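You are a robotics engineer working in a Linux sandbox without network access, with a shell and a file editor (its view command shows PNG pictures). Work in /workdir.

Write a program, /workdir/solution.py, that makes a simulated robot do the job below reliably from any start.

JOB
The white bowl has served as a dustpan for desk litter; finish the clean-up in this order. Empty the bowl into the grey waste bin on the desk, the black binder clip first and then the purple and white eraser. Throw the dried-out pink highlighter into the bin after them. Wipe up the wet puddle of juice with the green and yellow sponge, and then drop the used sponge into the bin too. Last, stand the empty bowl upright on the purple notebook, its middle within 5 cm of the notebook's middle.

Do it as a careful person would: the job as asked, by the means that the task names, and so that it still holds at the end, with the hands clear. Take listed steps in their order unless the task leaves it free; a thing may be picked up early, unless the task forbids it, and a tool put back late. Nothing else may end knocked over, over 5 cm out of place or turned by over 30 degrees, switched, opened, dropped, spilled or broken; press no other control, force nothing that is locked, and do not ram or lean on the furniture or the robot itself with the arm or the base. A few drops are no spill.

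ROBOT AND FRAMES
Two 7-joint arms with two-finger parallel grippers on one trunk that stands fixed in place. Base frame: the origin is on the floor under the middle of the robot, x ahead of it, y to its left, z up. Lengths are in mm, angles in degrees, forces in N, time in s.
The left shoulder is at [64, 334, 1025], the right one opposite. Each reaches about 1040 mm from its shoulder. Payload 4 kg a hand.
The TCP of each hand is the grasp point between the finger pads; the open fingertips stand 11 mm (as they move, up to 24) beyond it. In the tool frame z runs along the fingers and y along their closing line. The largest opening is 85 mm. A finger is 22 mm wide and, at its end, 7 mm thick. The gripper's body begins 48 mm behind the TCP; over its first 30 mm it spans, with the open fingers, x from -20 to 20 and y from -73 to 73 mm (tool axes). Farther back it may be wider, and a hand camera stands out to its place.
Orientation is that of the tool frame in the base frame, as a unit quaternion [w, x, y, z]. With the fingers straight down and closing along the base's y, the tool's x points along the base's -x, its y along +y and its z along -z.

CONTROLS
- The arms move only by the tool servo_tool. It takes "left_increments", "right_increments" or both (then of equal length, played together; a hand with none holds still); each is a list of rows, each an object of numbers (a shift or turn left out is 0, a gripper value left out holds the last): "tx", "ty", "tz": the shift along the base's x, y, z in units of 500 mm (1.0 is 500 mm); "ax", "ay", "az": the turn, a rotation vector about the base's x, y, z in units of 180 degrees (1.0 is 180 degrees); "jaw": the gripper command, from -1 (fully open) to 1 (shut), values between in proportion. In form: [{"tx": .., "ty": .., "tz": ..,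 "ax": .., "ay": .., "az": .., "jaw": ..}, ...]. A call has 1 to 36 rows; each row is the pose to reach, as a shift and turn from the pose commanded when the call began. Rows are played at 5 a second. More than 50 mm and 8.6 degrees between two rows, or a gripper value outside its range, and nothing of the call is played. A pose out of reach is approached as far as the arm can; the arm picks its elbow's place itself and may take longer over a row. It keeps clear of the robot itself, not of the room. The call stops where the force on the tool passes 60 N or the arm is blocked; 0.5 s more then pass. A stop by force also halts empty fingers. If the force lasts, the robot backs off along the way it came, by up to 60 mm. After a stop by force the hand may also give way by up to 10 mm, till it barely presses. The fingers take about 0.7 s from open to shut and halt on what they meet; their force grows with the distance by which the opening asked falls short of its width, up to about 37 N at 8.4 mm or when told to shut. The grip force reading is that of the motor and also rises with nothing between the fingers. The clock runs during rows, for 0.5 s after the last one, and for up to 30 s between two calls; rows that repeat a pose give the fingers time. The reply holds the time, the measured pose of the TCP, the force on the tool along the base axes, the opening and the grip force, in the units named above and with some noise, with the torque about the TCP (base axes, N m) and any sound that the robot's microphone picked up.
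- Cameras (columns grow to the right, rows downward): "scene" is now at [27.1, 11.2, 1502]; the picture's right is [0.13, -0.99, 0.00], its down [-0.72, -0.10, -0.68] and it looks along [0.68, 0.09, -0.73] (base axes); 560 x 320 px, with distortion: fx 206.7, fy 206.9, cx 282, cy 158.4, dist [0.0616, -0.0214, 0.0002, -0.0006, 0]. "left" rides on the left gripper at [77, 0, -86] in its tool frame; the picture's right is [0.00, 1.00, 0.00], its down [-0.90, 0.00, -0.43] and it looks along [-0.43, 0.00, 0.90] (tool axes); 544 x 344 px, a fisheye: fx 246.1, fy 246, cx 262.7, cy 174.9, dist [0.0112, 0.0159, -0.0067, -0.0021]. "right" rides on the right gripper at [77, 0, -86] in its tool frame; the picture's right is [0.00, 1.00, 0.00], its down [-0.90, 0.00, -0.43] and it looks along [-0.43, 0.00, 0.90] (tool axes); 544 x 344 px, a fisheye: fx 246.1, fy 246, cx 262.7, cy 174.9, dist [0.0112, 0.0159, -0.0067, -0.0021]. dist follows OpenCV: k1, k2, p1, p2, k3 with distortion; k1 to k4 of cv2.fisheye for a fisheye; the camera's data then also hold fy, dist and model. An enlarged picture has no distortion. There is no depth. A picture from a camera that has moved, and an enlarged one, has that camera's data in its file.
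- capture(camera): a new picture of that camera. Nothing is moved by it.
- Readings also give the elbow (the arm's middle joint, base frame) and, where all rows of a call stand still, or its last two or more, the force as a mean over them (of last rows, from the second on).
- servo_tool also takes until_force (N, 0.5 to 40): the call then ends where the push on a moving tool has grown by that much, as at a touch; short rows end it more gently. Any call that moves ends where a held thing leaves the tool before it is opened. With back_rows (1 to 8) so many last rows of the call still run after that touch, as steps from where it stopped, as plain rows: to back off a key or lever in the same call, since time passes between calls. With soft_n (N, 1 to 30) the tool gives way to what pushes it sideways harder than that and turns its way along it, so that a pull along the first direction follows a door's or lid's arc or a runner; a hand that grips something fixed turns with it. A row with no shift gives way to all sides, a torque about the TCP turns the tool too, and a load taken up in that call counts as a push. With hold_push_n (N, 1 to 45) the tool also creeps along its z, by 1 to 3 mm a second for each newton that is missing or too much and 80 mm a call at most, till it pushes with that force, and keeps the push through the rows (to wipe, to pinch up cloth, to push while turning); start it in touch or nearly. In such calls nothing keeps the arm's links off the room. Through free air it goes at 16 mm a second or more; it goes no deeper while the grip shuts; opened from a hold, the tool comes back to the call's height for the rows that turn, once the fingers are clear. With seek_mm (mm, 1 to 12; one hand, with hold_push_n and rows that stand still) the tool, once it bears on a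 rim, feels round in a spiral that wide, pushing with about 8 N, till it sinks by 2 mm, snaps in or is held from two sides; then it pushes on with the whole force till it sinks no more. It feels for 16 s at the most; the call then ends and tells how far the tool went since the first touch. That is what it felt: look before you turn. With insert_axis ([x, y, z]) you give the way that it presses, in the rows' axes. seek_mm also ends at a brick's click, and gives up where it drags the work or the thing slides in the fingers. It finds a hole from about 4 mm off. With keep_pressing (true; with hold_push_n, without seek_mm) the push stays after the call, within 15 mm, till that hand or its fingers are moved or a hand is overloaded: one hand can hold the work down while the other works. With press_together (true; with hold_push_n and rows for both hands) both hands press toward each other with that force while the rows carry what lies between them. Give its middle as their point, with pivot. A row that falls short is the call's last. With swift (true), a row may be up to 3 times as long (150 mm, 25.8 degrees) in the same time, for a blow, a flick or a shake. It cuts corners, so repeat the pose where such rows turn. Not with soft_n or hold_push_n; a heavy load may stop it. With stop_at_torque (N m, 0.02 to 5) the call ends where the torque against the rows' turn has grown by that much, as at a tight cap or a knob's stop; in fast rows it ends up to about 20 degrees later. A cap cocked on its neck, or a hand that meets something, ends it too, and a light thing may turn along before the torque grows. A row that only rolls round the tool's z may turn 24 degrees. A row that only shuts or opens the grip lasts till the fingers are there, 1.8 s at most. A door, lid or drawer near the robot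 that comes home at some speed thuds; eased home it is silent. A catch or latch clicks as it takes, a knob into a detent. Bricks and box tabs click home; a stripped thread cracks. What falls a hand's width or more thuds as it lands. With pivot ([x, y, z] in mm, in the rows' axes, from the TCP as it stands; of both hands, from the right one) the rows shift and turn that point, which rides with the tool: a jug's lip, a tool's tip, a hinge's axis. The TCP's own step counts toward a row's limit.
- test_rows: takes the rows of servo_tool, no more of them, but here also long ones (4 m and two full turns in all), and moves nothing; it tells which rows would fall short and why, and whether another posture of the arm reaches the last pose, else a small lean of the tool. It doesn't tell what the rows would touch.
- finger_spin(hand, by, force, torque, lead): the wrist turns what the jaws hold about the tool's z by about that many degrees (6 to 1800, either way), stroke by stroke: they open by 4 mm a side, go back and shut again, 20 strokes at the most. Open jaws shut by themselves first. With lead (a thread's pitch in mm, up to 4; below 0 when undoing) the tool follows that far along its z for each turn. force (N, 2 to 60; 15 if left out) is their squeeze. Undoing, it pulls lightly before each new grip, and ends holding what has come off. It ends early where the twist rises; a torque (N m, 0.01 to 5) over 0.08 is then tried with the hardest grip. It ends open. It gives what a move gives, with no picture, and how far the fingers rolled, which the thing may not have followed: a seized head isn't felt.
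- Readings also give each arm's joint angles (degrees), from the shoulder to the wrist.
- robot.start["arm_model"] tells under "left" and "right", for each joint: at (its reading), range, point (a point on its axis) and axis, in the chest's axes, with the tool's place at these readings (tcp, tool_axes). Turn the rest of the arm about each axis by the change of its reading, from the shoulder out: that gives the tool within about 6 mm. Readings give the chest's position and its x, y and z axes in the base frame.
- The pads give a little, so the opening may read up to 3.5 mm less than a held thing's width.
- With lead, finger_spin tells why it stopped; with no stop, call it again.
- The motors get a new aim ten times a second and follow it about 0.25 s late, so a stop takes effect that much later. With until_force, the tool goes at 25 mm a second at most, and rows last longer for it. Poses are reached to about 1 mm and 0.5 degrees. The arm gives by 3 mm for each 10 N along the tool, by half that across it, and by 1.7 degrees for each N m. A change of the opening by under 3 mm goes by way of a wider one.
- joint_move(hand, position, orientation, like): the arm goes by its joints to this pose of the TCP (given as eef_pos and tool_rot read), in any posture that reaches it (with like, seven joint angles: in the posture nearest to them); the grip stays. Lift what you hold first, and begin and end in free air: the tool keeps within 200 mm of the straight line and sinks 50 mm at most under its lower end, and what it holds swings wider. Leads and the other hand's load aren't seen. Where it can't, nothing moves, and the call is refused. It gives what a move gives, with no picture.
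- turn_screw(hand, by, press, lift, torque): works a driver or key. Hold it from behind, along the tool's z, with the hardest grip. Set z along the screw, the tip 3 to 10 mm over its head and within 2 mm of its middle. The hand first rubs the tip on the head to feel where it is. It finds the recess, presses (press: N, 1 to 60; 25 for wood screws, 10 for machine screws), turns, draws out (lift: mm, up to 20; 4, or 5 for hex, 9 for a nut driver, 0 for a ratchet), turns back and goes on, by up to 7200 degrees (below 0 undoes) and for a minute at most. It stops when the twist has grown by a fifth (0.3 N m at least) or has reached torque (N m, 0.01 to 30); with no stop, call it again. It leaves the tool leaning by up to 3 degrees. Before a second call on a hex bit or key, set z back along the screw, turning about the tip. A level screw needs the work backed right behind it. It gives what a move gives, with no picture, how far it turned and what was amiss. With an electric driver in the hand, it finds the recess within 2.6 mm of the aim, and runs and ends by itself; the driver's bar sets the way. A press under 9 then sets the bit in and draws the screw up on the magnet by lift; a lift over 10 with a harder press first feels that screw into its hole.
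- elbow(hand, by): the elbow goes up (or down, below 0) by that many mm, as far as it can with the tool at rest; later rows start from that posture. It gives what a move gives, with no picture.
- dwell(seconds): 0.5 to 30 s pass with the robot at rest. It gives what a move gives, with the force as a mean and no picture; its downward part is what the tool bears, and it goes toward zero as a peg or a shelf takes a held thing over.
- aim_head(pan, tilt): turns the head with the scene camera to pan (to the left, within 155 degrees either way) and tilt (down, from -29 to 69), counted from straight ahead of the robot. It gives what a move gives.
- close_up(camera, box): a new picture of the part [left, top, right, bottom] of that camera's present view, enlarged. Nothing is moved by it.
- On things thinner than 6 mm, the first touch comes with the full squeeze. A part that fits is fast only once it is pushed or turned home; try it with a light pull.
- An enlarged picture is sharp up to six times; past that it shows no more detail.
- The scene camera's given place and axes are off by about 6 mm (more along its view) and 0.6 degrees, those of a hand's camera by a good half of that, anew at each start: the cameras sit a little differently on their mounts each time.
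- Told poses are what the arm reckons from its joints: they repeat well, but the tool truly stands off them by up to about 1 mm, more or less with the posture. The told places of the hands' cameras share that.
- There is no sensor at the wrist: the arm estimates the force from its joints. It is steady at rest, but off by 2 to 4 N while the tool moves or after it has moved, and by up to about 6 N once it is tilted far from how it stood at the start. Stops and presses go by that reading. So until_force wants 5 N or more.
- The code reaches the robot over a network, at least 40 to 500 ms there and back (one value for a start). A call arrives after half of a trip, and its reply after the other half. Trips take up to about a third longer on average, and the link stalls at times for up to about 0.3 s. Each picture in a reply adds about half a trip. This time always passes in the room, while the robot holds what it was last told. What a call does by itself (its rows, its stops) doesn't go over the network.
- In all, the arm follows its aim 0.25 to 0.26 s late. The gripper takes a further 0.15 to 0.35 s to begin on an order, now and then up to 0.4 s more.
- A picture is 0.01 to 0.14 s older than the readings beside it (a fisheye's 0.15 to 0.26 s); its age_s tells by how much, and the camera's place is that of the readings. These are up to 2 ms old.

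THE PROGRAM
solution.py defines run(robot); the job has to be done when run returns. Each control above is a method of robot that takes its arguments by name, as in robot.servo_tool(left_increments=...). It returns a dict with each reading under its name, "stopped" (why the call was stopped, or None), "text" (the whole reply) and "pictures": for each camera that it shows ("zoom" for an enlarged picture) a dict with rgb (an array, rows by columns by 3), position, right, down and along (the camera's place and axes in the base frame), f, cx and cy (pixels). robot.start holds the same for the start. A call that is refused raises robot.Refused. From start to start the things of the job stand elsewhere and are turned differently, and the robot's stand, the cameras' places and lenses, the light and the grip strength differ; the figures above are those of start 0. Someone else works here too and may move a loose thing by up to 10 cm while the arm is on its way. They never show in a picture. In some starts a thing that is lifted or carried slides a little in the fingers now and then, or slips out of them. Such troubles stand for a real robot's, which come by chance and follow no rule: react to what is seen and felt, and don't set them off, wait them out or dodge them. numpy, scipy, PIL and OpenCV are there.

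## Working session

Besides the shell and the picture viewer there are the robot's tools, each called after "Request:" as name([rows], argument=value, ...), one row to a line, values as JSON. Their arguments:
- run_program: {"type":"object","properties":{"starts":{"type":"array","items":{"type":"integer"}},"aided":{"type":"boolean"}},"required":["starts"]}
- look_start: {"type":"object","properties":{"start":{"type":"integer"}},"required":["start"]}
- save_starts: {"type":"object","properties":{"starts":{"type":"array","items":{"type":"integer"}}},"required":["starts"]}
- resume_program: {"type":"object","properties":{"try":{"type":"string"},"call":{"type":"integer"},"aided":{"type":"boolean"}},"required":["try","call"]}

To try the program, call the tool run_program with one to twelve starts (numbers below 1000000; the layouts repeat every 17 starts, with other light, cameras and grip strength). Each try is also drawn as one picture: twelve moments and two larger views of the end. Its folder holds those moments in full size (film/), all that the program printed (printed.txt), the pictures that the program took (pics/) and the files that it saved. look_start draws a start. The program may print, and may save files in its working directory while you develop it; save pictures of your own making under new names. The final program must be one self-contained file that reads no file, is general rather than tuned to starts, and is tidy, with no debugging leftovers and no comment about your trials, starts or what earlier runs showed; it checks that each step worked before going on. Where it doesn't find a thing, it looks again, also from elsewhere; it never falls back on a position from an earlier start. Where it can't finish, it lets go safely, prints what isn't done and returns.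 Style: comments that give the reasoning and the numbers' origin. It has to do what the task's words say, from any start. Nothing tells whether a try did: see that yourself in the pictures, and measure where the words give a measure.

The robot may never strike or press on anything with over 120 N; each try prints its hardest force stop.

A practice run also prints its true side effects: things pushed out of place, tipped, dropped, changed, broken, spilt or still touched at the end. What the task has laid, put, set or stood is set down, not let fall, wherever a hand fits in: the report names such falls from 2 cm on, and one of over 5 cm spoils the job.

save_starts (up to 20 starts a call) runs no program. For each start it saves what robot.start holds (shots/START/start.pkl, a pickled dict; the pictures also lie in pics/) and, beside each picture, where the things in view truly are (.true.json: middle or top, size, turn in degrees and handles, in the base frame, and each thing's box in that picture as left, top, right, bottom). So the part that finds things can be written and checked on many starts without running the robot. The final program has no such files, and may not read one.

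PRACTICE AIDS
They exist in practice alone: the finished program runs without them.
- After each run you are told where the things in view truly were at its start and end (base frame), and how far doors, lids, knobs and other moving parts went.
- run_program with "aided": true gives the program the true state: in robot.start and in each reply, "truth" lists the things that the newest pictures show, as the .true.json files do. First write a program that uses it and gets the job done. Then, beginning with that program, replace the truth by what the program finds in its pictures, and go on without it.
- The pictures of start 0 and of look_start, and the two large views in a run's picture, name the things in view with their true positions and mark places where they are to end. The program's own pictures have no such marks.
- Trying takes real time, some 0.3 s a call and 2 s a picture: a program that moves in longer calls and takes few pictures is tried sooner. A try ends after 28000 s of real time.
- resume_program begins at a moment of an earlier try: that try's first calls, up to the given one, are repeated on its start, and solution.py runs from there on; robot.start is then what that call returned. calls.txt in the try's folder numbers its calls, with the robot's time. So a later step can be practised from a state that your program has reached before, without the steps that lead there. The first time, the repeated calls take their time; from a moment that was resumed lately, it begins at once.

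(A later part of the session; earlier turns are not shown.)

View /workdir/view/a.png

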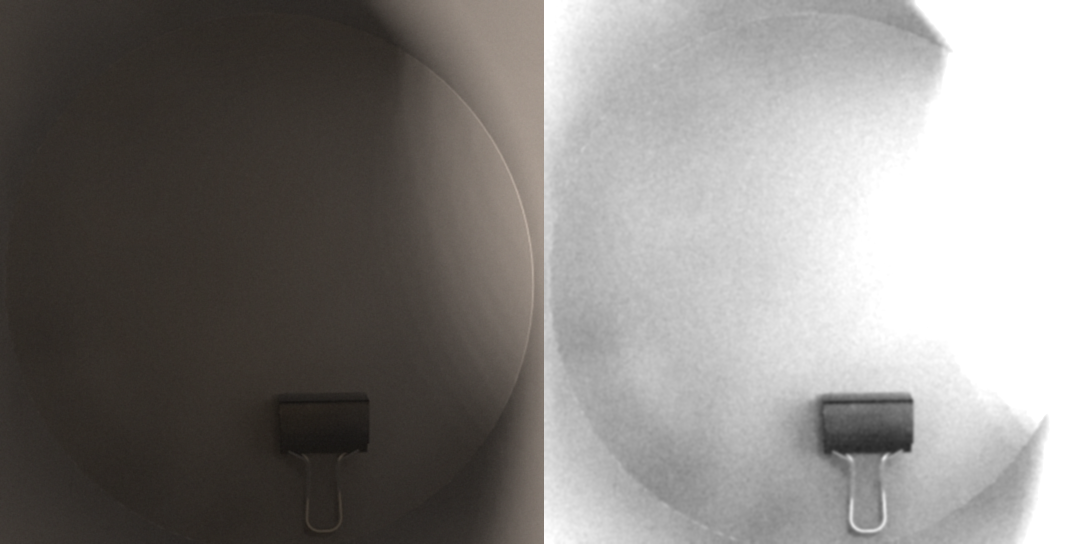

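```bash
cd /workdir; cat build.sh; cat devtail.py; wc -l src/*; cat src/00_head.py src/10_picture.py
```

```text
#!/bin/bash
cd /workdir
if [ "$1" = final ]; then cat src/*.py > solution.py; else cat src/*.py devtail.py > solution.py; fi
python3 -c "import solution" && wc -l solution.py


# ================================================================ development only
import pickle as _pickle, traceback as _tb, time as _time
SIDES = _SIDES if '_SIDES' in globals() else range(-90, 91, 30)
_LOG = []
_PICS = []
def _f(a):
    return '[' + ' '.join('%.0f' % x if abs(x) > 20 else '%.1f' % x for x in np.ravel(a)) + ']'
class _Proxy:
    def __init__(s, r):
        s.r = r; s.start = r.start; s.Refused = r.Refused; s.n = 0; s.clock = 0; s.T = {}; s.last = r.start
    def __getattr__(s, k):
        fn = getattr(s.r, k)
        def call(**kw):
            r = fn(**kw); s.n += 1
            for t in r.get('truth', []): s.T[t['name']] = t
            who = '<'.join(f.name for f in _tb.extract_stack()[-2:-8:-1] if f.name not in ('attempt', 'run', '_run', '<genexpr>', '<module>', '_call'))
            if k == 'capture':
                _PICS.append((s.n, kw['camera'], who, r['pictures'][kw['camera']], {a: b for a, b in s.last.items() if a not in ('pictures', 'arm_model')}))
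                _LOG.append('%3d pic#%d %s %s' % (s.n, len(_PICS) - 1, kw['camera'], who))
            else:
                s.clock = r.get('clock', s.clock); s.last = r
                h = kw.get('hand') or ('left' if 'left_increments' in kw else 'right')
                extra = [l for l in r['text'].split('\n') if not l.startswith(('left_', 'right_', 'chest', 'head', 'clock', 'left joints', 'right joints'))]
                _LOG.append('%3d t%.0f %s %s n%d %s pos%s w%.1f f%.0f F%s q%s e%s %s' % (s.n, s.clock, h[0], who, len(kw.get(h + '_increments', [])), {a: b for a, b in kw.items() if 'incr' not in a and a != 'hand'} or '',
                    _f(r[h + '_eef_pos']), r[h + '_gripper_width'], r[h + '_finger_force'], _f(r[h + '_contact_force']), _f(r[h + '_joint angles']), _f(r[h + '_elbow']), (' | '.join(extra))[:300]))
            return r
        return call
def _spy(cls, name, show):
    old = getattr(cls, name)
    def _call(self, *a, **k):
        r = old(self, *a, **k)
        try: _LOG.append('      %s: %s' % (name, show(self, r, *a, **k)))
        except Exception as e: _LOG.append('      %s: log error %r' % (name, e))
        return r
    setattr(cls, name, _call)
def _blob(b): return None if b is None else '%s a%.0f %s' % (_f(b.centre), b.angle, '' if b.length is None else '%.0fx%.0f' % (b.length, b.width))
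_spy(Job, 'locate', lambda s, r, t, *a: '%s %s' % (t.name, _blob(r)))
_spy(Job, 'update', lambda s, r, *a: 'bin %s bowl %s' % (_f(s.desk.bin), None if s.desk.bowl is None else _f(s.desk.bowl)))
_spy(Job, 'best_grasp', lambda s, r, arm, p, c, t: None if r is None else '%s gaps %s' % (_f(r), _f(np.min([arm.gaps(backed(r, b)[None], t.opening, t is not BOWL)[0] for b in (0, 30, 65, 100)], axis=0))))
_spy(Job, 'plan_release', lambda s, r: '%s depth %d gaps %s' % (_f(r[0]), r[1], _f(np.min([s.right.gaps((r[0] - (0, 0, d, 0, 0, 0))[None], 85)[0] for d in range(0, r[1] + 1, 10)], axis=0))))
_spy(Job, 'in_bin', lambda s, r, t, p: '%s %s' % (t.name, r))
_spy(Job, 'check_puddle', lambda s, r, t: 'wet %.0f' % (len(s.wet) * 2.25))
_spy(Job, 'plan_lanes', lambda s, r: None if r is None else ' '.join(map(_f, r)))
_spy(Job, 'survey', lambda s, r: 'err %s scene %s book %s wet %d' % (_f(s.right.mount_error), _f(s.scene_error), _blob(s.notebook), len(s.wet) * 2.25))
_spy(Arm, 'route', lambda s, r, g: '%s gaps %s' % (' '.join(map(_f, r)), _f(s.gaps(spaced([s.pose, *r], 20), max(s.opening, 40)).min(axis=0))))
_run, _print = run, print
def print(*a):
    _LOG.append('>>> ' + ' '.join(map(str, a)))
    if not str(a[0]).startswith('Done'): _print(*a)
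def run(robot):
    p = _Proxy(robot); t = _time.process_time()
    try:
        _run(p)
    except Exception:
        _LOG.append(_tb.format_exc()); _print(_tb.format_exc()[-700:])
    _print('steps done', sum(l.startswith('>>> Done') for l in _LOG), 'clock', p.clock, 'cpu %.0f' % (_time.process_time() - t))
    open('log.txt', 'w').write('\n'.join(_LOG) + '\n'); _pickle.dump(_PICS, open('pics.pkl', 'wb'))
   78 src/00_head.py
  118 src/10_picture.py
  261 src/20_find.py
   72 src/30_desk.py
  233 src/40_arm.py
  536 src/50_job.py
 1298 total
"""Desk clean-up: bowl contents, highlighter and sponge into the bin, puddle wiped, bowl on the notebook.

The right hand clears and wipes; the left hand, which alone reaches the notebook, carries the bowl.
Lengths are in mm and angles in degrees, in the base frame. A hand pose is the vector
[x, y, z, yaw, lean_x, lean_y]: the TCP, the turn about the vertical (0: hand camera on the
robot's side) and how far the wrist leans away from the vertical towards x and y.
"""
import contextlib
import itertools
from collections import namedtuple

import cv2
import numpy as np
from scipy import ndimage, optimize
from scipy.spatial.transform import Rotation

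# Sizes of the furniture and of the things of the job, as measured on them.
DESK_Z = 750.0
BIN_HEIGHT, BIN_RADIUS, BIN_FOOT_RADIUS = 270.0, 120.0, 95.0
BIN_TOP = DESK_Z + BIN_HEIGHT
BOWL_HEIGHT, BOWL_RADIUS, BOWL_FLOOR = 68.0, 75.0, 8.0
# Walls as (radius, height) pairs. The bowl's is read off its silhouette and is 4 mm thick.
BIN_OUTSIDE = np.array([(BIN_FOOT_RADIUS, 0), (BIN_RADIUS, BIN_HEIGHT), (0, BIN_HEIGHT)])
BIN_INSIDE = np.array([(0, 4), (BIN_FOOT_RADIUS - 7, 4), (BIN_RADIUS - 10, BIN_HEIGHT)])
BOWL_OUTSIDE = np.array([(32, 0), (51, 18), (61, 30), (68, 42), (73, 55), (75, 68), (0, 68)], float)
BOWL_INSIDE = np.array([(0, 8), (30, 8), (37, 12), (48, 21), (57.5, 32), (64, 43), (69, 55), (71, 68)], float)
NOTEBOOK_SIZE = (210.0, 155.0, 13.0)
SPONGE_SIZE = (90.0, 60.0, 32.0)
HIGHLIGHTER_SIZE = (122.0, 17.0, 17.0)
ERASER_SIZE, SLEEVE_LENGTH = (62.0, 22.0, 12.0), 40.0       # the sleeve is its purple part
CLIP_SIZE = (20.0, 32.0, 17.0)          # the black body; the wire handles continue its first axis
CLUTTER_HEIGHT = 60.0                   # the record player, the tallest neighbour of the job's things
# The part of the desk's plane that is searched (x from, x to, y from, y to): what the arms can reach.
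WORK_AREA = (280.0, 880.0, -800.0, 760.0)
UP = np.array([0.0, 0.0, 1.0])
CUBE = np.array(list(itertools.product((-1, 1), repeat=3)))


class NotDone(Exception):
    """A step cannot be done or cannot be confirmed."""


class Mishap(Exception):
    """Something went wrong that another attempt may put right."""


def first(found):
    return next(filter(None, found), None)


def heading(vector):
    return np.degrees(np.arctan2(vector[..., 1], vector[..., 0]))


def direction(angle):
    return np.stack([np.cos(np.radians(angle)), np.sin(np.radians(angle))], axis=-1)


def wrap(angle, period=360.0):
    return (angle + period / 2) % period - period / 2


def distance(a, b):
    """Distance seen from above."""
    return np.hypot(a[..., 0] - b[..., 0], a[..., 1] - b[..., 1])


def about_vertical(angle):
    return Rotation.from_rotvec(np.multiply.outer(angle, UP), degrees=True)


def square(centre, half):
    return centre[0] - half, centre[0] + half, centre[1] - half, centre[1] + half


def circle(centre, radius, z, count=24):
    return np.c_[centre[:2] + radius * direction(np.arange(count) * 360.0 / count), np.full(count, z)]


# ---------------------------------------------------------------- pictures

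def camera_frame(data, mount_error):
    """A camera's true place and axes, given its shift (mm) and turn (degrees) on its mount, in its own axes."""
    axes = np.column_stack([data[key] for key in ('right', 'down', 'along')])
    return data['position'] + axes @ mount_error[:3], axes @ Rotation.from_rotvec(mount_error[3:], degrees=True).as_matrix()


def relative_colour(rgb):
    """Channels: log(red/green), log(green/blue) and log brightness, each minus the wood's value.

    Ratios do not change in shadows, and the wood takes out the exposure and the colour cast,
    which differ from camera to camera. Wood is the commonest bright colour near (0.29, 0.43);
    the warmest light takes the white of wall and bowl only to about (0.15, 0.2).
    """
    logs = np.log(cv2.GaussianBlur(rgb.astype(np.float32), (0, 0), 0.8) + 4)
    colour = np.dstack([logs[..., 0] - logs[..., 1], logs[..., 1] - logs[..., 2], logs.mean(axis=2)])
    pixels = colour[::2, ::2].reshape(-1, 3)
    weights = np.exp(2 * pixels[:, 2] - (((pixels[:, :2] - (0.29, 0.43)) / (0.1, 0.11))**2).sum(axis=1) / 2)
    counts, reds, yellows = np.histogram2d(*pixels[:, :2].T, bins=(50, 30), range=((0.05, 0.55), (0.18, 0.78)), weights=weights)
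    i, j = np.unravel_index(ndimage.gaussian_filter(counts, 1.5).argmax(), counts.shape)
    wood = pixels[(abs(pixels[:, 0] - reds[i] - 0.005) < 0.04) & (abs(pixels[:, 1] - yellows[j] - 0.01) < 0.07)]
    return colour - (np.median(wood, axis=0) if len(wood) else 0)


class Picture:
    """A picture with its camera model and its colours relative to the desk's wood."""

    def __init__(self, data, mount_error=np.zeros(6)):
        self.data = data
        self.colour = relative_colour(data['rgb'])
        self.hidden = np.zeros(data['rgb'].shape[:2], np.uint8)
        self.calibrate(mount_error)

    def calibrate(self, mount_error):
        self.position, self.axes = camera_frame(self.data, mount_error)

    def project(self, points):
        """Columns, rows and a mask of the points that fall inside the picture."""
        x, y, z = np.moveaxis((points - self.position) @ self.axes, -1, 0)
        k = self.data['dist']
        if self.data.get('model') == 'fisheye':
            r = np.hypot(x, y) + 1e-9
            t = np.arctan2(r, z)
            scale = t * (1 + t**2 * (k[0] + t**2 * (k[1] + t**2 * (k[2] + t**2 * k[3])))) / r
            a, b, inside = x * scale, y * scale, t < 1.04       # the image circle ends at about 60 degrees
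        else:
            least = 0.58 * np.hypot(x, y) + 1e-9                # past 60 degrees the polynomial folds back
            a, b, inside = x / np.maximum(z, least), y / np.maximum(z, least), z > least
            r2 = a * a + b * b
            scale = 1 + r2 * (k[0] + r2 * (k[1] + r2 * k[4]))
            a, b = (a * scale + 2 * k[2] * a * b + k[3] * (r2 + 2 * a * a),
                    b * scale + 2 * k[3] * a * b + k[2] * (r2 + 2 * b * b))
        u, v = self.data['f'] * a + self.data['cx'], self.data['fy'] * b + self.data['cy']
        rows, columns = self.hidden.shape
        return u, v, inside & (u >= 0) & (v >= 0) & (u <= columns - 1) & (v <= rows - 1)

    def hide(self, points):
        """Leave out the part of the picture that a body with these corners covers."""
        outline = cv2.convexHull(np.column_stack(self.project(points)[:2]).astype(np.int32))
        cv2.fillConvexPoly(self.hidden, outline, 1)
        cv2.polylines(self.hidden, [outline], True, 1, thickness=15)

    def sample(self, points, image=None):
        """The colours (or another image's values) at a 2-D array of points, and which of them are in view."""
        u, v, inside = self.project(points)
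        u, v = u.astype(np.float32), v.astype(np.float32)
        values = cv2.remap(self.colour if image is None else image, u, v, cv2.INTER_LINEAR)
        return values, inside & (cv2.remap(self.hidden, u, v, cv2.INTER_NEAREST) == 0)

    def onto(self, points, z):
        """Where the lines of sight through these points meet the height z."""
        rays = points - self.position
        return self.position + rays * ((z - self.position[2]) / rays[..., 2])[..., None]

    def corrected(self, points, mount_error):
        """Where points measured in this picture would lie, at their height, if the camera had that error."""
        eye, axes = camera_frame(self.data, mount_error)
        rays = (points - self.position) @ self.axes @ axes.T
        return eye[:2] + rays[:, :2] * (points[:, 2:] - eye[2]) / rays[:, 2:]


Blob = namedtuple('Blob', 'centre angle length width area points', defaults=(None,) * 4)


class TopView:
    """A picture redrawn on a level plane, where things of that height have their true shape and size."""

    def __init__(self, picture, box, z, step):
        self.step = step
        x, y = np.meshgrid(np.arange(box[0], box[1], step), np.arange(box[2], box[3], step), indexing='ij')
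        self.points = np.dstack([x, y, np.full(x.shape, float(z))])
        self.colour, self.seen = picture.sample(self.points)
        self.red, self.yellow, self.light = np.moveaxis(self.colour, -1, 0)

    def disc(self, radius):
        size = 2 * max(1, round(radius / self.step)) + 1
        return cv2.getStructuringElement(cv2.MORPH_ELLIPSE, (size, size))

    def grown(self, mask, by):
        return cv2.dilate(mask.astype(np.uint8), self.disc(by)) > 0

    def blobs(self, mask, bridge, trim, least_area):
        """Connected patches, after bridging gaps (print, glints) and trimming off thin parts (wires, noise)."""
        mask = cv2.medianBlur((mask & self.seen).astype(np.uint8), 3)
        mask = cv2.morphologyEx(mask, cv2.MORPH_CLOSE, self.disc(bridge))
        mask = cv2.morphologyEx(mask, cv2.MORPH_OPEN, self.disc(trim))
        count, labels, stats, _ = cv2.connectedComponentsWithStats(mask)
        return [blob_of(self.points[labels == label][:, :2], self.step) for label in range(1, count)
                if stats[label, cv2.CC_STAT_AREA] * self.step**2 >= least_area]


def blob_of(points, step):
    centre, (a, b), angle = cv2.minAreaRect(points.astype(np.float32))
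    return Blob(np.array(centre), angle if a >= b else angle + 90, max(a, b) + step, min(a, b) + step,
                len(points) * step**2, points)
```

```bash
cd /workdir; cat src/20_find.py src/30_desk.py
```

```text
# ---------------------------------------------------------------- finding things
# Colours as (red, yellow) relative to the wood: grey and white (-0.25, -0.39), purple (0, -0.8),
# pink (0.12, -0.45), green (-0.68, -0.05), juice (0.09, 0.07). The limits lie about half way
# between a colour and what surrounds it, so that blur does not move an outline.

def is_wood(c):
    return (abs(c[..., 0]) < 0.07) & (abs(c[..., 1]) < 0.16) & (c[..., 2] > -1.1)


def is_juice(c):
    return (c[..., 0] > 0.05) & (c[..., 0] < 0.25) & (c[..., 1] > 0) & (c[..., 1] < 0.3) & (c[..., 2] > -0.8)


def is_grey(c):
    return (abs(c[..., 0] + 0.24) < 0.09) & (abs(c[..., 1] + 0.39) < 0.14)


def is_purple(c):
    return (c[..., 1] < -0.56) & (c[..., 0] > -0.19) & (c[..., 0] < 0.25)


def is_pink(c):
    return (c[..., 0] > -0.03) & (c[..., 1] < -0.23) & (c[..., 1] > -0.68) & (c[..., 0] - c[..., 1] > 0.26)


def is_green(c):
    return (c[..., 0] < -0.38) & (c[..., 1] > -0.28)


def is_sponge(c):
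    """Its green scouring side or its yellow foam."""
    return is_green(c) | ((c[..., 1] > 0.22) & (c[..., 0] < 0.03))


def correlate(image, kernel):
    return cv2.filter2D(image.astype(np.float32), -1, kernel.astype(np.float32), borderType=cv2.BORDER_CONSTANT)


def edge_field(image, faint):
    """Edges as complex numbers of twice their angle, so that dark-to-light and light-to-dark count alike.

    So do all edges that are steeper than `faint`.
    """
    image = cv2.GaussianBlur(image.astype(np.float32), (0, 0), 1.0)
    slope = cv2.Sobel(image, cv2.CV_32F, 0, 1) + 1j * cv2.Sobel(image, cv2.CV_32F, 1, 0)
    return slope**2 / (abs(slope)**2 + faint**2)


def edge_match(edges, outline):
    """For every place of an outline, the share of it that runs along edges."""
    return (correlate(edges.real, outline.real) + correlate(edges.imag, outline.imag)) / abs(outline).sum()


def find_ring(picture, box, z, radius, least_light):
    """The middle of a level rim of known radius with a grey or white inside (bin, bowl), or None.

    Every edge votes for the middles that it is a tangent to, so a partly hidden rim is still found.
    Shading is filtered out first, and multiples of the edges' angles narrow the vote to within some 12 degrees.
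    """
    step = radius / 50
    view = TopView(picture, (box[0] - radius, box[1] + radius, box[2] - radius, box[3] + radius), z, step)
    blue = view.light - view.red / 3 - 2 * view.yellow / 3
    edges = edge_field(blue - cv2.GaussianBlur(blue, (0, 0), 3), 0.15) * ~view.grown(~view.seen, 3 * step)
    i, j = np.mgrid[-54:55, -54:55]
    ring = np.exp(-(np.hypot(i, j) - 49.5)**2 / 2)
    votes = np.mean([edge_match(abs(edges) * np.exp(1j * k * np.angle(edges)), ring * np.exp(2j * k * np.arctan2(j, i)))
                     for k in (2, 3, 4)], axis=0)
    inner = (np.hypot(i, j) < 46) & (np.hypot(i, j) > 28)
    grey = correlate(is_grey(view.colour) & view.seen & (view.light > least_light), inner)
    score = np.where(grey > 0.6 * correlate(view.seen, inner) + 1, votes, 0)
    best = np.unravel_index(score.argmax(), score.shape)
    if score[best] < 0.17:          # half a rim gathers 0.2 or more, outlines that meet by chance 0.14 at most
        return None
    near = (np.hypot(*(np.indices(score.shape) - np.reshape(best, (2, 1, 1)))) < 3) & (score > 0.8 * score[best])
    return np.average(view.points[near][:, :2], axis=0, weights=score[near] - 0.8 * score[best])


def spokes_round(centre, radii, z):
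    """Points on 90 spokes, one row for each."""
    flat = centre + direction(np.arange(0, 360, 4))[:, None] * radii[:, None]
    return np.dstack([flat, np.full(flat.shape[:2], z)])


def find_bin(picture, box=WORK_AREA):
    """The rim shows several edges within 10 mm, and the vote may mix them up. Only round the true middle do all line up."""
    def sharpness(middle):
        colours, seen = picture.sample(spokes_round(middle, BIN_RADIUS + np.arange(-15.0, 9), BIN_TOP - 2))
        edges = np.minimum(np.linalg.norm(np.diff(colours, axis=1), axis=-1), 0.1) * seen.all(axis=1, keepdims=True)
        return edges.mean(axis=0).var()

    centre = find_ring(picture, box, BIN_TOP - 2, BIN_RADIUS - 1, least_light=-2.0)
    if centre is None:
        return None
    return Blob(max(centre + list(itertools.product(range(-10, 11, 2), repeat=2)), key=sharpness), 0.0)


def find_bowl(picture, box=WORK_AREA, stands_on=DESK_Z):
    """The upright bowl, with points on its outer edge, or None."""
    z = stands_on + BOWL_HEIGHT - 2         # the rounded rim is widest 2 mm below its top
    centre = find_ring(picture, box, z, BOWL_RADIUS, least_light=-0.25)
    if centre is None:
        return None
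    # The edge is where the white falls off most steeply along each radius.
    spokes = spokes_round(centre, BOWL_RADIUS + np.arange(-6, 7, 0.25), z)
    blue, seen = picture.sample(spokes, picture.data['rgb'][..., 2].astype(np.float32))
    fall = -ndimage.gaussian_filter1d(blue, 3, axis=1, order=1, mode='nearest')
    weight = np.maximum(fall - 0.6 * fall.max(axis=1, keepdims=True), 0) + 1e-9
    edge = (spokes * weight[..., None]).sum(axis=1) / weight.sum(axis=1, keepdims=True)
    clear = seen.all(axis=1) & (fall.max(axis=1) > 0.5 * np.median(fall.max(axis=1)))
    points = edge[clear]
    if len(points) < 25:
        return None
    fit = optimize.least_squares(lambda c: distance(points, c) - c[2], [*centre, BOWL_RADIUS], loss='cauchy', f_scale=0.5)
    return Blob(fit.x[:2], 0.0, points=points[abs(fit.fun) < 1.5])


def hand_camera_error(sightings):
    """How a hand camera really sits, from (picture, bowl) pairs taken from several sides.

    The bowl stays where it is while the hand turns, so whatever it seems to move is the camera's
    error. Returns the error and the misfit (mm) of the worst picture, large if the bowl was moved.
    """
    def misfits(x):
        return [distance(picture.corrected(bowl.points, x[:6]), x[6:8]) - x[8] for picture, bowl in sightings]

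    def residuals(x):
        # A picture's points share the 0.4 mm or so by which the arm's pose is off, so together they weigh as
        # a few. The last terms keep the result near what the mount allows (2.5 mm, 0.25 degrees an axis).
        return np.concatenate([m * np.sqrt(3 / len(m)) / 0.4 for m in misfits(x)]
                              + [x[:3] / 2.5, x[3:6] / 0.25, [(x[8] - BOWL_RADIUS) / 0.4]])

    x = optimize.least_squares(residuals, [0] * 6 + [*sightings[-1][1].centre, BOWL_RADIUS]).x
    return x[:6], max(np.sqrt(np.mean(m**2)) for m in misfits(x))


def scene_camera_error(picture, seen, true):
    """The least error of the scene camera's mount (4 mm, 0.4 degrees an axis) that brings seen points onto true ones."""
    def residuals(x):
        return np.r_[(picture.corrected(seen, x) - true).ravel() / 1.5, x[:3] / 4, x[3:] / 0.4]

    return optimize.least_squares(residuals, np.zeros(6)).x


def best_match(blobs, length, width, slack):
    """The patch whose outline is nearest to length x width, if within a factor of slack and filled out."""
    def misfit(blob):
        return max(abs(np.log(blob.length / length)), abs(np.log(blob.width / width)))

    fitting = [blob for blob in blobs if misfit(blob) < np.log(slack) and blob.area > 0.4 * blob.length * blob.width]
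    return min(fitting, key=misfit, default=None)


def step_for(box):
    """Fine steps for a look at one thing, coarse ones for a search of the desk."""
    return 0.5 if box[1] - box[0] < 250 else 1.5


def find_notebook(picture, box=WORK_AREA):
    """The purple cover; the bowl or the hand may cut it into pieces, as long as its corners show."""
    view = TopView(picture, box, DESK_Z + NOTEBOOK_SIZE[2], 2.0)
    pieces = view.blobs(is_purple(view.colour), 12, 4, 500)
    if not pieces:
        return None
    largest = max(pieces, key=lambda piece: piece.area)
    whole = blob_of(np.vstack([p.points for p in pieces if distance(p.centre, largest.centre) < 220]), view.step)
    fits = np.allclose((whole.length, whole.width), NOTEBOOK_SIZE[:2], rtol=0.12)
    return whole if fits else best_match(pieces, *NOTEBOOK_SIZE[:2], slack=1.12)


def find_highlighter(picture, box, possible):
    view = TopView(picture, box, DESK_Z + HIGHLIGHTER_SIZE[2] / 2, step_for(box))
    pink = is_pink(view.colour) & (view.light > -0.55)      # the floor has a like hue, but is dark
    blobs = [blob for blob in view.blobs(pink, 6, 3, 700) if possible(blob.centre)]
    return best_match(blobs, HIGHLIGHTER_SIZE[0] - 8, HIGHLIGHTER_SIZE[1], slack=1.55)      # 8 mm of it are white


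def find_sponge(picture, box, possible):
    """The sponge's green top; failing that, its whole outline, as when it has fallen over."""
    view = TopView(picture, box, DESK_Z + SPONGE_SIZE[2] - 3, step_for(box))     # its upper edges are rounded
    for colour, width, slack in ((is_green, SPONGE_SIZE[1], 1.2), (is_sponge, SPONGE_SIZE[1], 1.5)):
        blobs = [blob for blob in view.blobs(colour(view.colour), 4, 3, 2000) if possible(blob.centre)]
        sponge = best_match(blobs, SPONGE_SIZE[0], width, slack)
        if sponge:
            return sponge
    return None


def find_eraser(picture, box, possible):
    view = TopView(picture, box, DESK_Z + BOWL_FLOOR + ERASER_SIZE[2] - 1, step_for(box))
    blobs = [blob for blob in view.blobs(is_purple(view.colour), 4, 2, 250) if possible(blob.centre)]
    return best_match(blobs, SLEEVE_LENGTH, ERASER_SIZE[1], slack=1.6)


def darkness_of(view):
    """The brightness without the clip's glints, which can be as white as the bowl, and without the eraser's dark sleeve."""
    light = np.where(is_purple(view.colour) | ~view.seen, np.maximum(view.light, 0), view.light).astype(np.float32)
    return cv2.morphologyEx(light, cv2.MORPH_OPEN, view.disc(9))


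def dark_spots(picture, box, z):
    """Colourless spots of about the clip's size that are much darker than all round them, darkest first."""
    view = TopView(picture, (box[0] - 40, box[1] + 40, box[2] - 40, box[3] + 40), z, 1.5)
    core = cv2.blur(darkness_of(view), (9, 9))
    # The surround is judged by its darkest eighth, which rules out the edges and ends of large dark things.
    reach = np.round(direction(np.arange(0, 360, 15)) * 34 / view.step).astype(int)
    around = np.sort([np.roll(core, shift, axis=(0, 1)) for shift in reach], axis=0)[3]
    grey = cv2.blur((is_grey(view.colour) & view.seen).astype(np.float32), (7, 7))
    contrast = np.where(grey > 0.6, around - core, 0)
    peaks = (contrast > 0.25) & (contrast == ndimage.maximum_filter(contrast, 15))
    spots = view.points[peaks][np.argsort(-contrast[peaks])][:, :2]
    return [s for s in spots if box[0] <= s[0] <= box[1] and box[2] <= s[1] <= box[3]]


def fit_clip(picture, spot, z):
    """The best fit of the clip's wedge-shaped body near a dark spot, with its score.

    Shadows beside it are as dark as it is, so a threshold would give it a wrong shape. Its known outline is
    matched instead: only in the true place is it dark inside and has an edge along all of its sides.
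    """
    view = TopView(picture, square(spot, 44), z, 0.5)
    light, edges = darkness_of(view), edge_field(view.light, 0.2)
    corners = np.array([(x, y, up) for y in (-1, 1) for x, up in ((-1, -1), (-1, 1), (1, 0))]) * CLIP_SIZE / 2
    middle, half = np.r_[spot, z], 54
    best_score, best = 0.0, None
    for angle in range(0, 360, 4):
        outline = (picture.onto(middle + about_vertical(angle).apply(corners), z) - middle)[:, 1::-1] / view.step + half
        shape = np.zeros((2 * half + 1, 2 * half + 1), np.uint8)
        cv2.fillConvexPoly(shape, cv2.convexHull(np.round(outline * 16).astype(np.int32)), 1, shift=4)
        outside = cv2.dilate(shape, view.disc(2)) - shape
        darker = correlate(light, outside / outside.sum() - shape / shape.sum())
        score = (edge_match(edges, edge_field(shape, 10.0)) + 0.3 * darker) * (darker > 0.15)
        score = score[half:-half, half:-half]
        if score.max() > best_score:
            i, j = np.unravel_index(score.argmax(), score.shape)
            best_score, best = score.max(), Blob(view.points[i + half, j + half, :2], float(angle))
    return best_score, best


def find_clip(picture, box, possible):
    z = DESK_Z + BOWL_FLOOR + CLIP_SIZE[2] / 2
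    spots = [spot for spot in dark_spots(picture, box, z) if possible(spot)]
    score, clip = max((fit_clip(picture, spot, z) for spot in spots[:3]), key=lambda fit: fit[0], default=(0, None))
    if score < 0.56:        # the clip scores 0.6 to 1.1, a crisp shadow about 0.5
        return None
    eraser = find_eraser(picture, square(clip.centre, 80), lambda spot: distance(spot, clip.centre) < 45)
    if not eraser or abs(wrap(eraser.angle + 90 - clip.angle, 180)) > 25:
        return clip
    # Shadows blur where the body ends towards the handles. An eraser across the handles is the better guide:
    # the 22 mm wide fingers then have to go down beside it, with 5 mm to spare.
    across = direction(eraser.angle + 90)
    offset = across @ (clip.centre - eraser.centre)
    return Blob(clip.centre + across * (np.sign(offset) * (ERASER_SIZE[1] / 2 + 16) - offset), eraser.angle + 90)


def find_juice(picture, box, possible):
    """All wet patches. They are faint, so the grain of the wood and of the picture is blurred away first."""
    view = TopView(picture, box, DESK_Z, 1.5)
    wet = is_juice(cv2.GaussianBlur(view.colour, (0, 0), 1.3))
    return [blob for blob in view.blobs(wet, 3, 3, 80) if possible(blob.centre)]


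# ---------------------------------------------------------------- what stands where

def beyond(wall, centre, points):
    """How far points lie outside a convex round body on the desk (negative: inside)."""
    along = np.diff(wall, axis=0)
    normals = np.c_[along[:, 1], -along[:, 0]] / np.linalg.norm(along, axis=1, keepdims=True)
    section = np.stack([distance(points, centre), points[..., 2] - DESK_Z], axis=-1)
    return (section @ normals.T - (wall[:-1] * normals).sum(axis=1)).max(axis=-1)


class Desk:
    """The bin and the bowl as solids; whatever else has never been seen as bare wood counts as clutter."""

    CELL = 4.0

    def __init__(self):
        self.bin = self.bowl = None
        self.bare = np.zeros([len(np.arange(*WORK_AREA[k:k + 2], self.CELL)) for k in (0, 2)], bool)
        self.clutter_distance = np.full(self.bare.shape, 100.0)

    def cells(self, points):
        index = np.round((points[..., :2] - WORK_AREA[::2]) / self.CELL).astype(int)
        return tuple(np.moveaxis(np.clip(index, 0, np.array(self.bare.shape) - 1), -1, 0))

    def note_bare(self, picture):
        view = TopView(picture, WORK_AREA, DESK_Z, self.CELL)
        view.seen &= distance(view.points, picture.position) < 1.2 * (picture.position[2] - DESK_Z)     # flat views err
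        flat = (is_wood(view.colour) | is_juice(view.colour)) & view.seen
        self.bare |= ndimage.binary_opening(flat, iterations=3)       # specks of wood colour are no desk
        self.bare &= ~((is_green(view.colour) | is_pink(view.colour) & (view.light > -0.55)) & view.seen)

    def map_clutter(self, without=None):
        """Work out the distances to the clutter, leaving out the (blob, size) that is to be gripped."""
        spots = np.moveaxis(np.indices(self.bare.shape), 0, -1) * self.CELL + WORK_AREA[::2]
        clutter = ~self.bare & np.maximum.accumulate(self.bare, axis=0)     # before the desk's edge is only air
        if self.bowl is not None:
            clutter &= distance(spots, self.bowl) > BOWL_RADIUS + 20        # it hides a little of the desk round it
        if without:
            blob, size = without
            local = (spots - blob.centre) @ np.column_stack([direction(blob.angle), direction(blob.angle + 90)])
            clutter &= (abs(local) > np.array(size[:2]) / 2 + 16).any(axis=-1)
        clutter = ndimage.binary_opening(clutter)
        self.clutter_distance = self.CELL * (ndimage.distance_transform_edt(~clutter) - ndimage.distance_transform_edt(clutter))

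    def in_bowl(self, point):
        return self.bowl is not None and distance(point, self.bowl) < BOWL_RADIUS - 12

    def share_bare(self, point, radius):
        return self.bare[self.cells(circle(point, radius, DESK_Z))].mean()

    def holds(self, point):
        """Whether something seen at this point lies in the bowl or on the desk, rather than in the clutter or on the floor."""
        return self.in_bowl(point) or distance(point, self.bin) > BIN_FOOT_RADIUS and self.share_bare(point, 60) > 0.3

    def gaps(self, points, radii, mind_bowl=True):
        """For sets of spheres, the least gap to (what is below, the bowl's outside, the bin, the clutter).

        The first sphere of a set is at the TCP. If it is over the bowl or the bin, their hollows count, not their outsides.
        """
        height = points[..., 2] - DESK_Z
        below, bowl = height, np.full(height.shape, np.inf)
        if self.bowl is not None and mind_bowl:
            over = distance(points[..., :1, :], self.bowl) < BOWL_RADIUS
            below = np.where(over, np.maximum(height - BOWL_HEIGHT, -beyond(BOWL_INSIDE, self.bowl, points)), height)
            bowl = np.where(over, np.inf, beyond(BOWL_OUTSIDE, self.bowl, points))
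        waste_bin = np.where(distance(points[..., :1, :], self.bin) < BIN_FOOT_RADIUS,
                             np.maximum(height - BIN_HEIGHT, -beyond(BIN_INSIDE, self.bin, points)),
                             beyond(BIN_OUTSIDE, self.bin, points))
        clutter = np.maximum(self.clutter_distance[self.cells(points)], height - CLUTTER_HEIGHT)
        return (np.stack([below, bowl, waste_bin, clutter], axis=-1) - radii[..., None]).min(axis=-2)
```

```bash
cd /workdir; cat src/40_arm.py
```

```text
# ---------------------------------------------------------------- the arms

UPPER_ARM, FOREARM, WRIST = 420.8, 314.3, 309.5     # from the arm's model; the last is from the wrist joint to the TCP
CAMERA = np.array([77.0, 0.0, -86.0])               # in the tool frame
WIDE_OPEN = 85.0
HOVER = 100.0           # from this far back a thing fills the camera's view, and the fingers are over the bowl's rim
CARRY_Z = BIN_TOP + 115                             # a thing that swings down in the fingers still clears the bin
GUARD = 8.0             # N; twice what the force reading wanders while the tool moves
# Gaps to (what is below, the bowl, the bin, the clutter). Needed is about the error of their measured places.
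# The clutter's map is drawn too large and too high, so it only weighs against a pose. The bin is so light
# that a touch would not be felt, hence its wide berth.
GAPS_NEEDED, GAPS_WANTED = np.array([0.5, 3.0, 7.0, -np.inf]), np.array([2.5, 10.0, 25.0, 12.0])
LEANS = np.vstack([(0, 0)] + [lean * direction(np.arange(0, 360, 30)) for lean in (7, 14, 22, 30)])


def tilt(poses):
    return Rotation.from_rotvec(poses[..., 4:5] * (0, 1, 0) - poses[..., 5:6] * (1, 0, 0), degrees=True)


def orientation(poses):
    return tilt(poses) * about_vertical(poses[..., 3]) * Rotation.from_rotvec((0, np.pi, 0))


def pose_of(position, turn, rough_yaw):
    """The pose for a TCP and a rotation of the tool; the rough yaw settles the whole turns."""
    back = turn.apply(-UP)
    pose = np.r_[position, 0, direction(heading(back)) * np.degrees(np.arctan2(np.hypot(*back[:2]), back[2]))]
    pose[3] = rough_yaw + wrap(heading((tilt(pose).inv() * turn).apply([-1, 0, 0])) - rough_yaw)
    return pose


def backed(poses, by):
    """Poses drawn back along the fingers."""
    back = tilt(poses).apply(UP) * np.expand_dims(by, -1)
    return poses + np.concatenate([back, 0 * back], axis=-1)


def carried(grasp, centre, target, turn):
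    """The pose that brings a thing, gripped at `grasp` with its middle at `centre`, to `target`, turned but as level as it was."""
    turning = about_vertical(turn)
    return np.r_[target + turning.apply(grasp[:3] - centre), grasp[3] + turn, turning.apply([*grasp[4:], 0])[:2]]


def spaced(waypoints, step):
    """Poses along straight legs, within the 50 mm and 8.6 degrees that a row may take."""
    poses = []
    for a, b in zip(waypoints, waypoints[1:]):
        count = int(max(np.linalg.norm(b[:3] - a[:3]) / step, (abs(b[3] - a[3]) + np.linalg.norm(b[4:] - a[4:])) / 8)) + 1
        poses.extend(np.linspace(a, b, count + 1)[1:])
    return np.array(poses)


def fingertip(opening):
    """How far the tips stand beyond the TCP: they swing on 57 mm links, from 11 mm when open to 25 mm when shut."""
    return np.sqrt(57.1**2 - (opening / 2 - 4.9)**2) - 32


def finger(opening, side):
    """The corners of one finger and its links, in the tool frame."""
    tip, pad, link = fingertip(opening), opening / 2, 62 + opening / 8
    outline = np.array([(11, pad, tip), (11, pad + 7, tip), (11, pad + 13, tip - 18), (11, pad, tip - 38),
                        (11, pad + 14, tip - 34), (14, pad + 32, tip - 48), (17, (pad + 32 + link) / 2, (tip - 113) / 2),
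                        (20, link, -65), (20, link, -85)])
    return np.vstack([outline * (1, side, 1), outline * (-1, side, 1)])


def hand_shape(opening):
    """Spheres (x, y, z, radius) in the tool frame: TCP, fingers, the boxes on the body (camera among them), body and wrist."""
    boxes = [(x, side * y, z) for side in (-1, 1) for x, y, z in
             ((-57, 17, -80), (-57, 17, -120), (80, 13, -78), (98, 13, -92), (90, 13, -112), (72, 46, -135), (72, 46, -160))]
    corners = np.vstack([(0, 0, 0), finger(opening, 1), finger(opening, -1), boxes])
    rounds = [(0, 0, z, radius) for z, radius in ((-95, 38), (-130, 40), (-165, 44), (-195, 44), (-225, 46), (-265, 54), (-310, 60))]
    return np.vstack([np.c_[corners, np.zeros(len(corners))], rounds])


class Arm:
    """One arm: what it can reach, how it gets there without touching anything, and its camera."""

    def __init__(self, robot, name, desk):
        self.robot, self.name, self.desk = robot, name, desk
        self.side = 1 if name == 'left' else -1
        self.shoulder = np.array([60.0, 330.0 * self.side, 1025.0])
        self.mount_error = np.zeros(6)
        self.held = None
        self.heard_thud = False         # since the last grip
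        self.read(robot.start)

    def read(self, reply):
        position, (w, x, y, z) = np.array(reply[self.name + '_eef_pos'], float), reply[self.name + '_tool_rot']
        self.joints = reply[self.name + '_joint angles']
        # The last joint tells roughly how far the hand is wound up.
        self.pose = pose_of(position, Rotation.from_quat([x, y, z, w]), heading(position - self.shoulder) + self.side * (180 - self.joints[6]))
        self.opening, self.elbow = reply[self.name + '_gripper_width'], np.array(reply[self.name + '_elbow'])
        self.heard_thud |= 'thud' in reply['text']

    # -- planning

    def posture(self, poses, least_bend=19):
        """Wrist and elbow, with the elbow at its highest, and whether the joints allow the poses with some to spare."""
        wrist = backed(poses, WRIST)[..., :3]
        stretch = np.linalg.norm(wrist - self.shoulder, axis=-1, keepdims=True)
        line = (wrist - self.shoulder) / stretch
        upward = (UP - line * line[..., 2:]) / np.sqrt(1 - line[..., 2:]**2)
        along = np.minimum((UPPER_ARM**2 - FOREARM**2 + stretch**2) / (2 * stretch), UPPER_ARM)
        elbow = self.shoulder + along * line + np.sqrt(UPPER_ARM**2 - along**2) * upward
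        forearm = tilt(poses).inv().apply(wrist - elbow)
        bend = np.degrees(np.arctan2(np.hypot(forearm[..., 0], forearm[..., 1]), -forearm[..., 2]))
        twist = poses[..., 3] - heading(forearm) - 180 * self.side
        # The limits are 243 to 735 mm, 117 and 175 degrees; under 16 degrees of bend the servo swings the elbow about.
        return wrist, elbow, (abs(stretch[..., 0] - 505) < 205) & (bend > least_bend) & (bend < 108) & (abs(twist) < 152)

    def gaps(self, poses, opening, mind_bowl=True):
        """The gaps (see Desk.gaps) that hand, load and forearm leave at each pose."""
        shape = hand_shape(opening)
        if self.held:
            shape = np.vstack([shape, np.c_[self.held.corners, np.zeros(len(self.held.corners))]])
        wrist, elbow, _ = self.posture(poses)
        points = np.concatenate([poses[:, None, :3] + shape[:, :3] @ orientation(poses).inv().as_matrix(),
                                 np.linspace(wrist, elbow, 7, axis=1)[:, 1:]], axis=1)
        return self.desk.gaps(points, np.r_[shape[:, 3], [48] * 6], mind_bowl)

    def strain(self, poses, opening, mind_bowl=True):
        """A cost for each pose: nothing where all gaps are as wanted, infinite where it won't do."""
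        gaps = self.gaps(poses, opening, mind_bowl)
        short = np.maximum(1 - gaps / GAPS_WANTED, 0)
        cost = short[:, :3]**2 @ (10, 10, 20) + 2 * short[:, 3]
        return np.where(self.posture(poses)[2] & (gaps > GAPS_NEEDED).all(axis=1), cost, np.inf)

    def effort(self, poses):
        """A small cost that favours an upright hand and little turning."""
        lean = np.hypot(poses[:, 4], poses[:, 5])
        return 0.06 * lean + 0.006 * lean**2 + 0.004 * abs(poses[:, 3] - self.pose[3])

    def yaws(self, angle, period):
        """All yaws of the form angle + k period that the last joint might allow."""
        return angle % period + np.arange(-period, 360 + period, period) + min(0, 360 * self.side)

    def within_reach(self, pose):
        """The pose, with the wrist leaned towards the shoulder and the hand unwound as far as the reach asks for."""
        home = direction(heading(self.shoulder - pose[:3]))
        changes = sorted(itertools.product(range(-15, 50, 5), range(-60, 61, 15)), key=lambda c: abs(c[0]) + abs(c[1]) / 3)
        options = pose + [(0, 0, 0, turn, *lean * home) for lean, turn in changes]
        return options[self.posture(options)[2].argmax()]

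    def route(self, goal):
        """Waypoints to the goal: straight if that is clear, else by way of points above the ends, set off from the bin."""
        def detours(end, height):
            away = direction(heading(end[:2] - self.desk.bin))
            return [[]] + [[self.within_reach(np.r_[end[:2] + push * away, max(end[2], height), end[3:]])] for push in (0, 50, 100)]

        def cost(waypoints):
            poses = spaced([self.pose, *waypoints], 20)
            tight = np.maximum(1 - self.gaps(poses, max(self.opening, 40)).min(axis=1) / 35, 0)
            return (tight**2 + 0.05 * ~self.posture(poses)[2] + 0.004).sum()

        heights = (CARRY_Z, CARRY_Z + 50) if self.held else (CARRY_Z,)
        return min((up + down + [goal] for z in heights for up, down in itertools.product(detours(self.pose, z), detours(goal, z))), key=cost)

    # -- moving

    def servo(self, poses, opening=None, **options):
        """Play poses; tells whether the last one was reached. Twenty rows a call keep a turn under half a circle."""
        for first in range(0, len(poses), 20):
            part = poses[first:first + 20]
            steps = np.c_[(part[:, :3] - self.pose[:3]) / 500, (orientation(part) * orientation(self.pose).inv()).as_rotvec() / np.pi]
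            rows = [dict(zip(('tx', 'ty', 'tz', 'ax', 'ay', 'az'), map(float, step))) for step in steps]
            if opening is not None:
                rows[0]['jaw'] = 1 - 2 * opening / WIDE_OPEN
            reply = self.robot.servo_tool(**{self.name + '_increments': rows}, **options)
            self.read(reply)
            if reply['stopped'] or np.linalg.norm(self.pose[:3] - part[-1, :3]) > 12:
                return False
        return True

    def move(self, waypoints, opening=None, step=45, **options):
        """Follow straight legs. The last pose is repeated, since arm and pictures both lag by a quarter of a second."""
        poses = spaced([self.pose, *waypoints], step)
        return self.servo(np.vstack([poses, poses[-1], poses[-1]]), opening, **options)

    def grip(self, opening):
        reply = self.robot.servo_tool(**{self.name + '_increments': [{'jaw': 1 - 2 * opening / WIDE_OPEN}] * 3})
        self.read(reply)

    def unwind_shoulder(self):
        """With the second joint bent backwards, the servo turns the first one into its stop instead of straightening out."""
        if self.joints[1] < -3 and self.pose[2] > CARRY_Z and not self.held:
            x, y, z, w = map(float, orientation(self.pose).as_quat())
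            with contextlib.suppress(self.robot.Refused):
                self.read(self.robot.joint_move(hand=self.name, position=self.pose[:3].tolist(), orientation=[w, x, y, z],
                                                like=[0, 10, 0, *self.joints[3:]]))

    def go(self, goal, opening=None, step=45):
        """Travel through free air. The servo lets the elbow sag, so it is raised again: the plans count on that."""
        self.unwind_shoulder()
        self.move(self.route(goal), opening, step)
        if np.linalg.norm(self.pose[:3] - goal[:3]) > 12:
            raise Mishap('the %s arm was stopped on its way' % self.name)
        if self.elbow[2] < self.posture(self.pose)[1][2] - 25:
            self.read(self.robot.elbow(hand=self.name, by=200))

    # -- looking

    def hide_in(self, picture):
        """Leave the arm out of another camera's picture: its white, round links would pass for the bin or the bowl."""
        joints = [self.shoulder, self.elbow, backed(self.pose, WRIST)[:3], backed(self.pose, 30)[:3]]
        for start, end, radius in zip(joints, joints[1:], (65, 55, 45)):
            stations = np.linspace(start, end, 7)
            for k in range(6):
                picture.hide((stations[k:k + 2, None] + radius * CUBE).reshape(-1, 3))

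    def picture(self):
        picture = Picture(self.robot.capture(camera=self.name)['pictures'][self.name], self.mount_error)
        for side in (-1, 1):
            picture.hide(self.pose[:3] + orientation(self.pose).apply(finger(self.opening, side)))
        if self.mount_error.any():      # only a calibrated camera is true enough to draw the map
            self.desk.note_bare(picture)
        return picture

    def look_at(self, point, height, turn=0):
        """A picture of a point from about `height` above it, with the hand turned by about `turn` from where it is.

        The point is kept near the line of the fingers, where neither they nor a held thing hide it.
        """
        slant = np.radians(7 if self.held else 15)
        poses = np.array([(0, 0, 0, yaw, *lean) for yaw in self.yaws(self.pose[3], 30) for lean in LEANS])
        sight = orientation(poses).apply([-np.sin(slant), 0, np.cos(slant)])
        poses[:, :3] = point + sight * height / sight[:, 2:] - orientation(poses).apply(CAMERA)
        cost = self.strain(poses, WIDE_OPEN) + 10 * np.hypot(sight[:, 0], sight[:, 1]) + 0.02 * abs(abs(poses[:, 3] - self.pose[3]) - turn)
        if np.isfinite(cost.min()):
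            self.go(poses[cost.argmin()], None if self.held else WIDE_OPEN)
        return self.picture()
```

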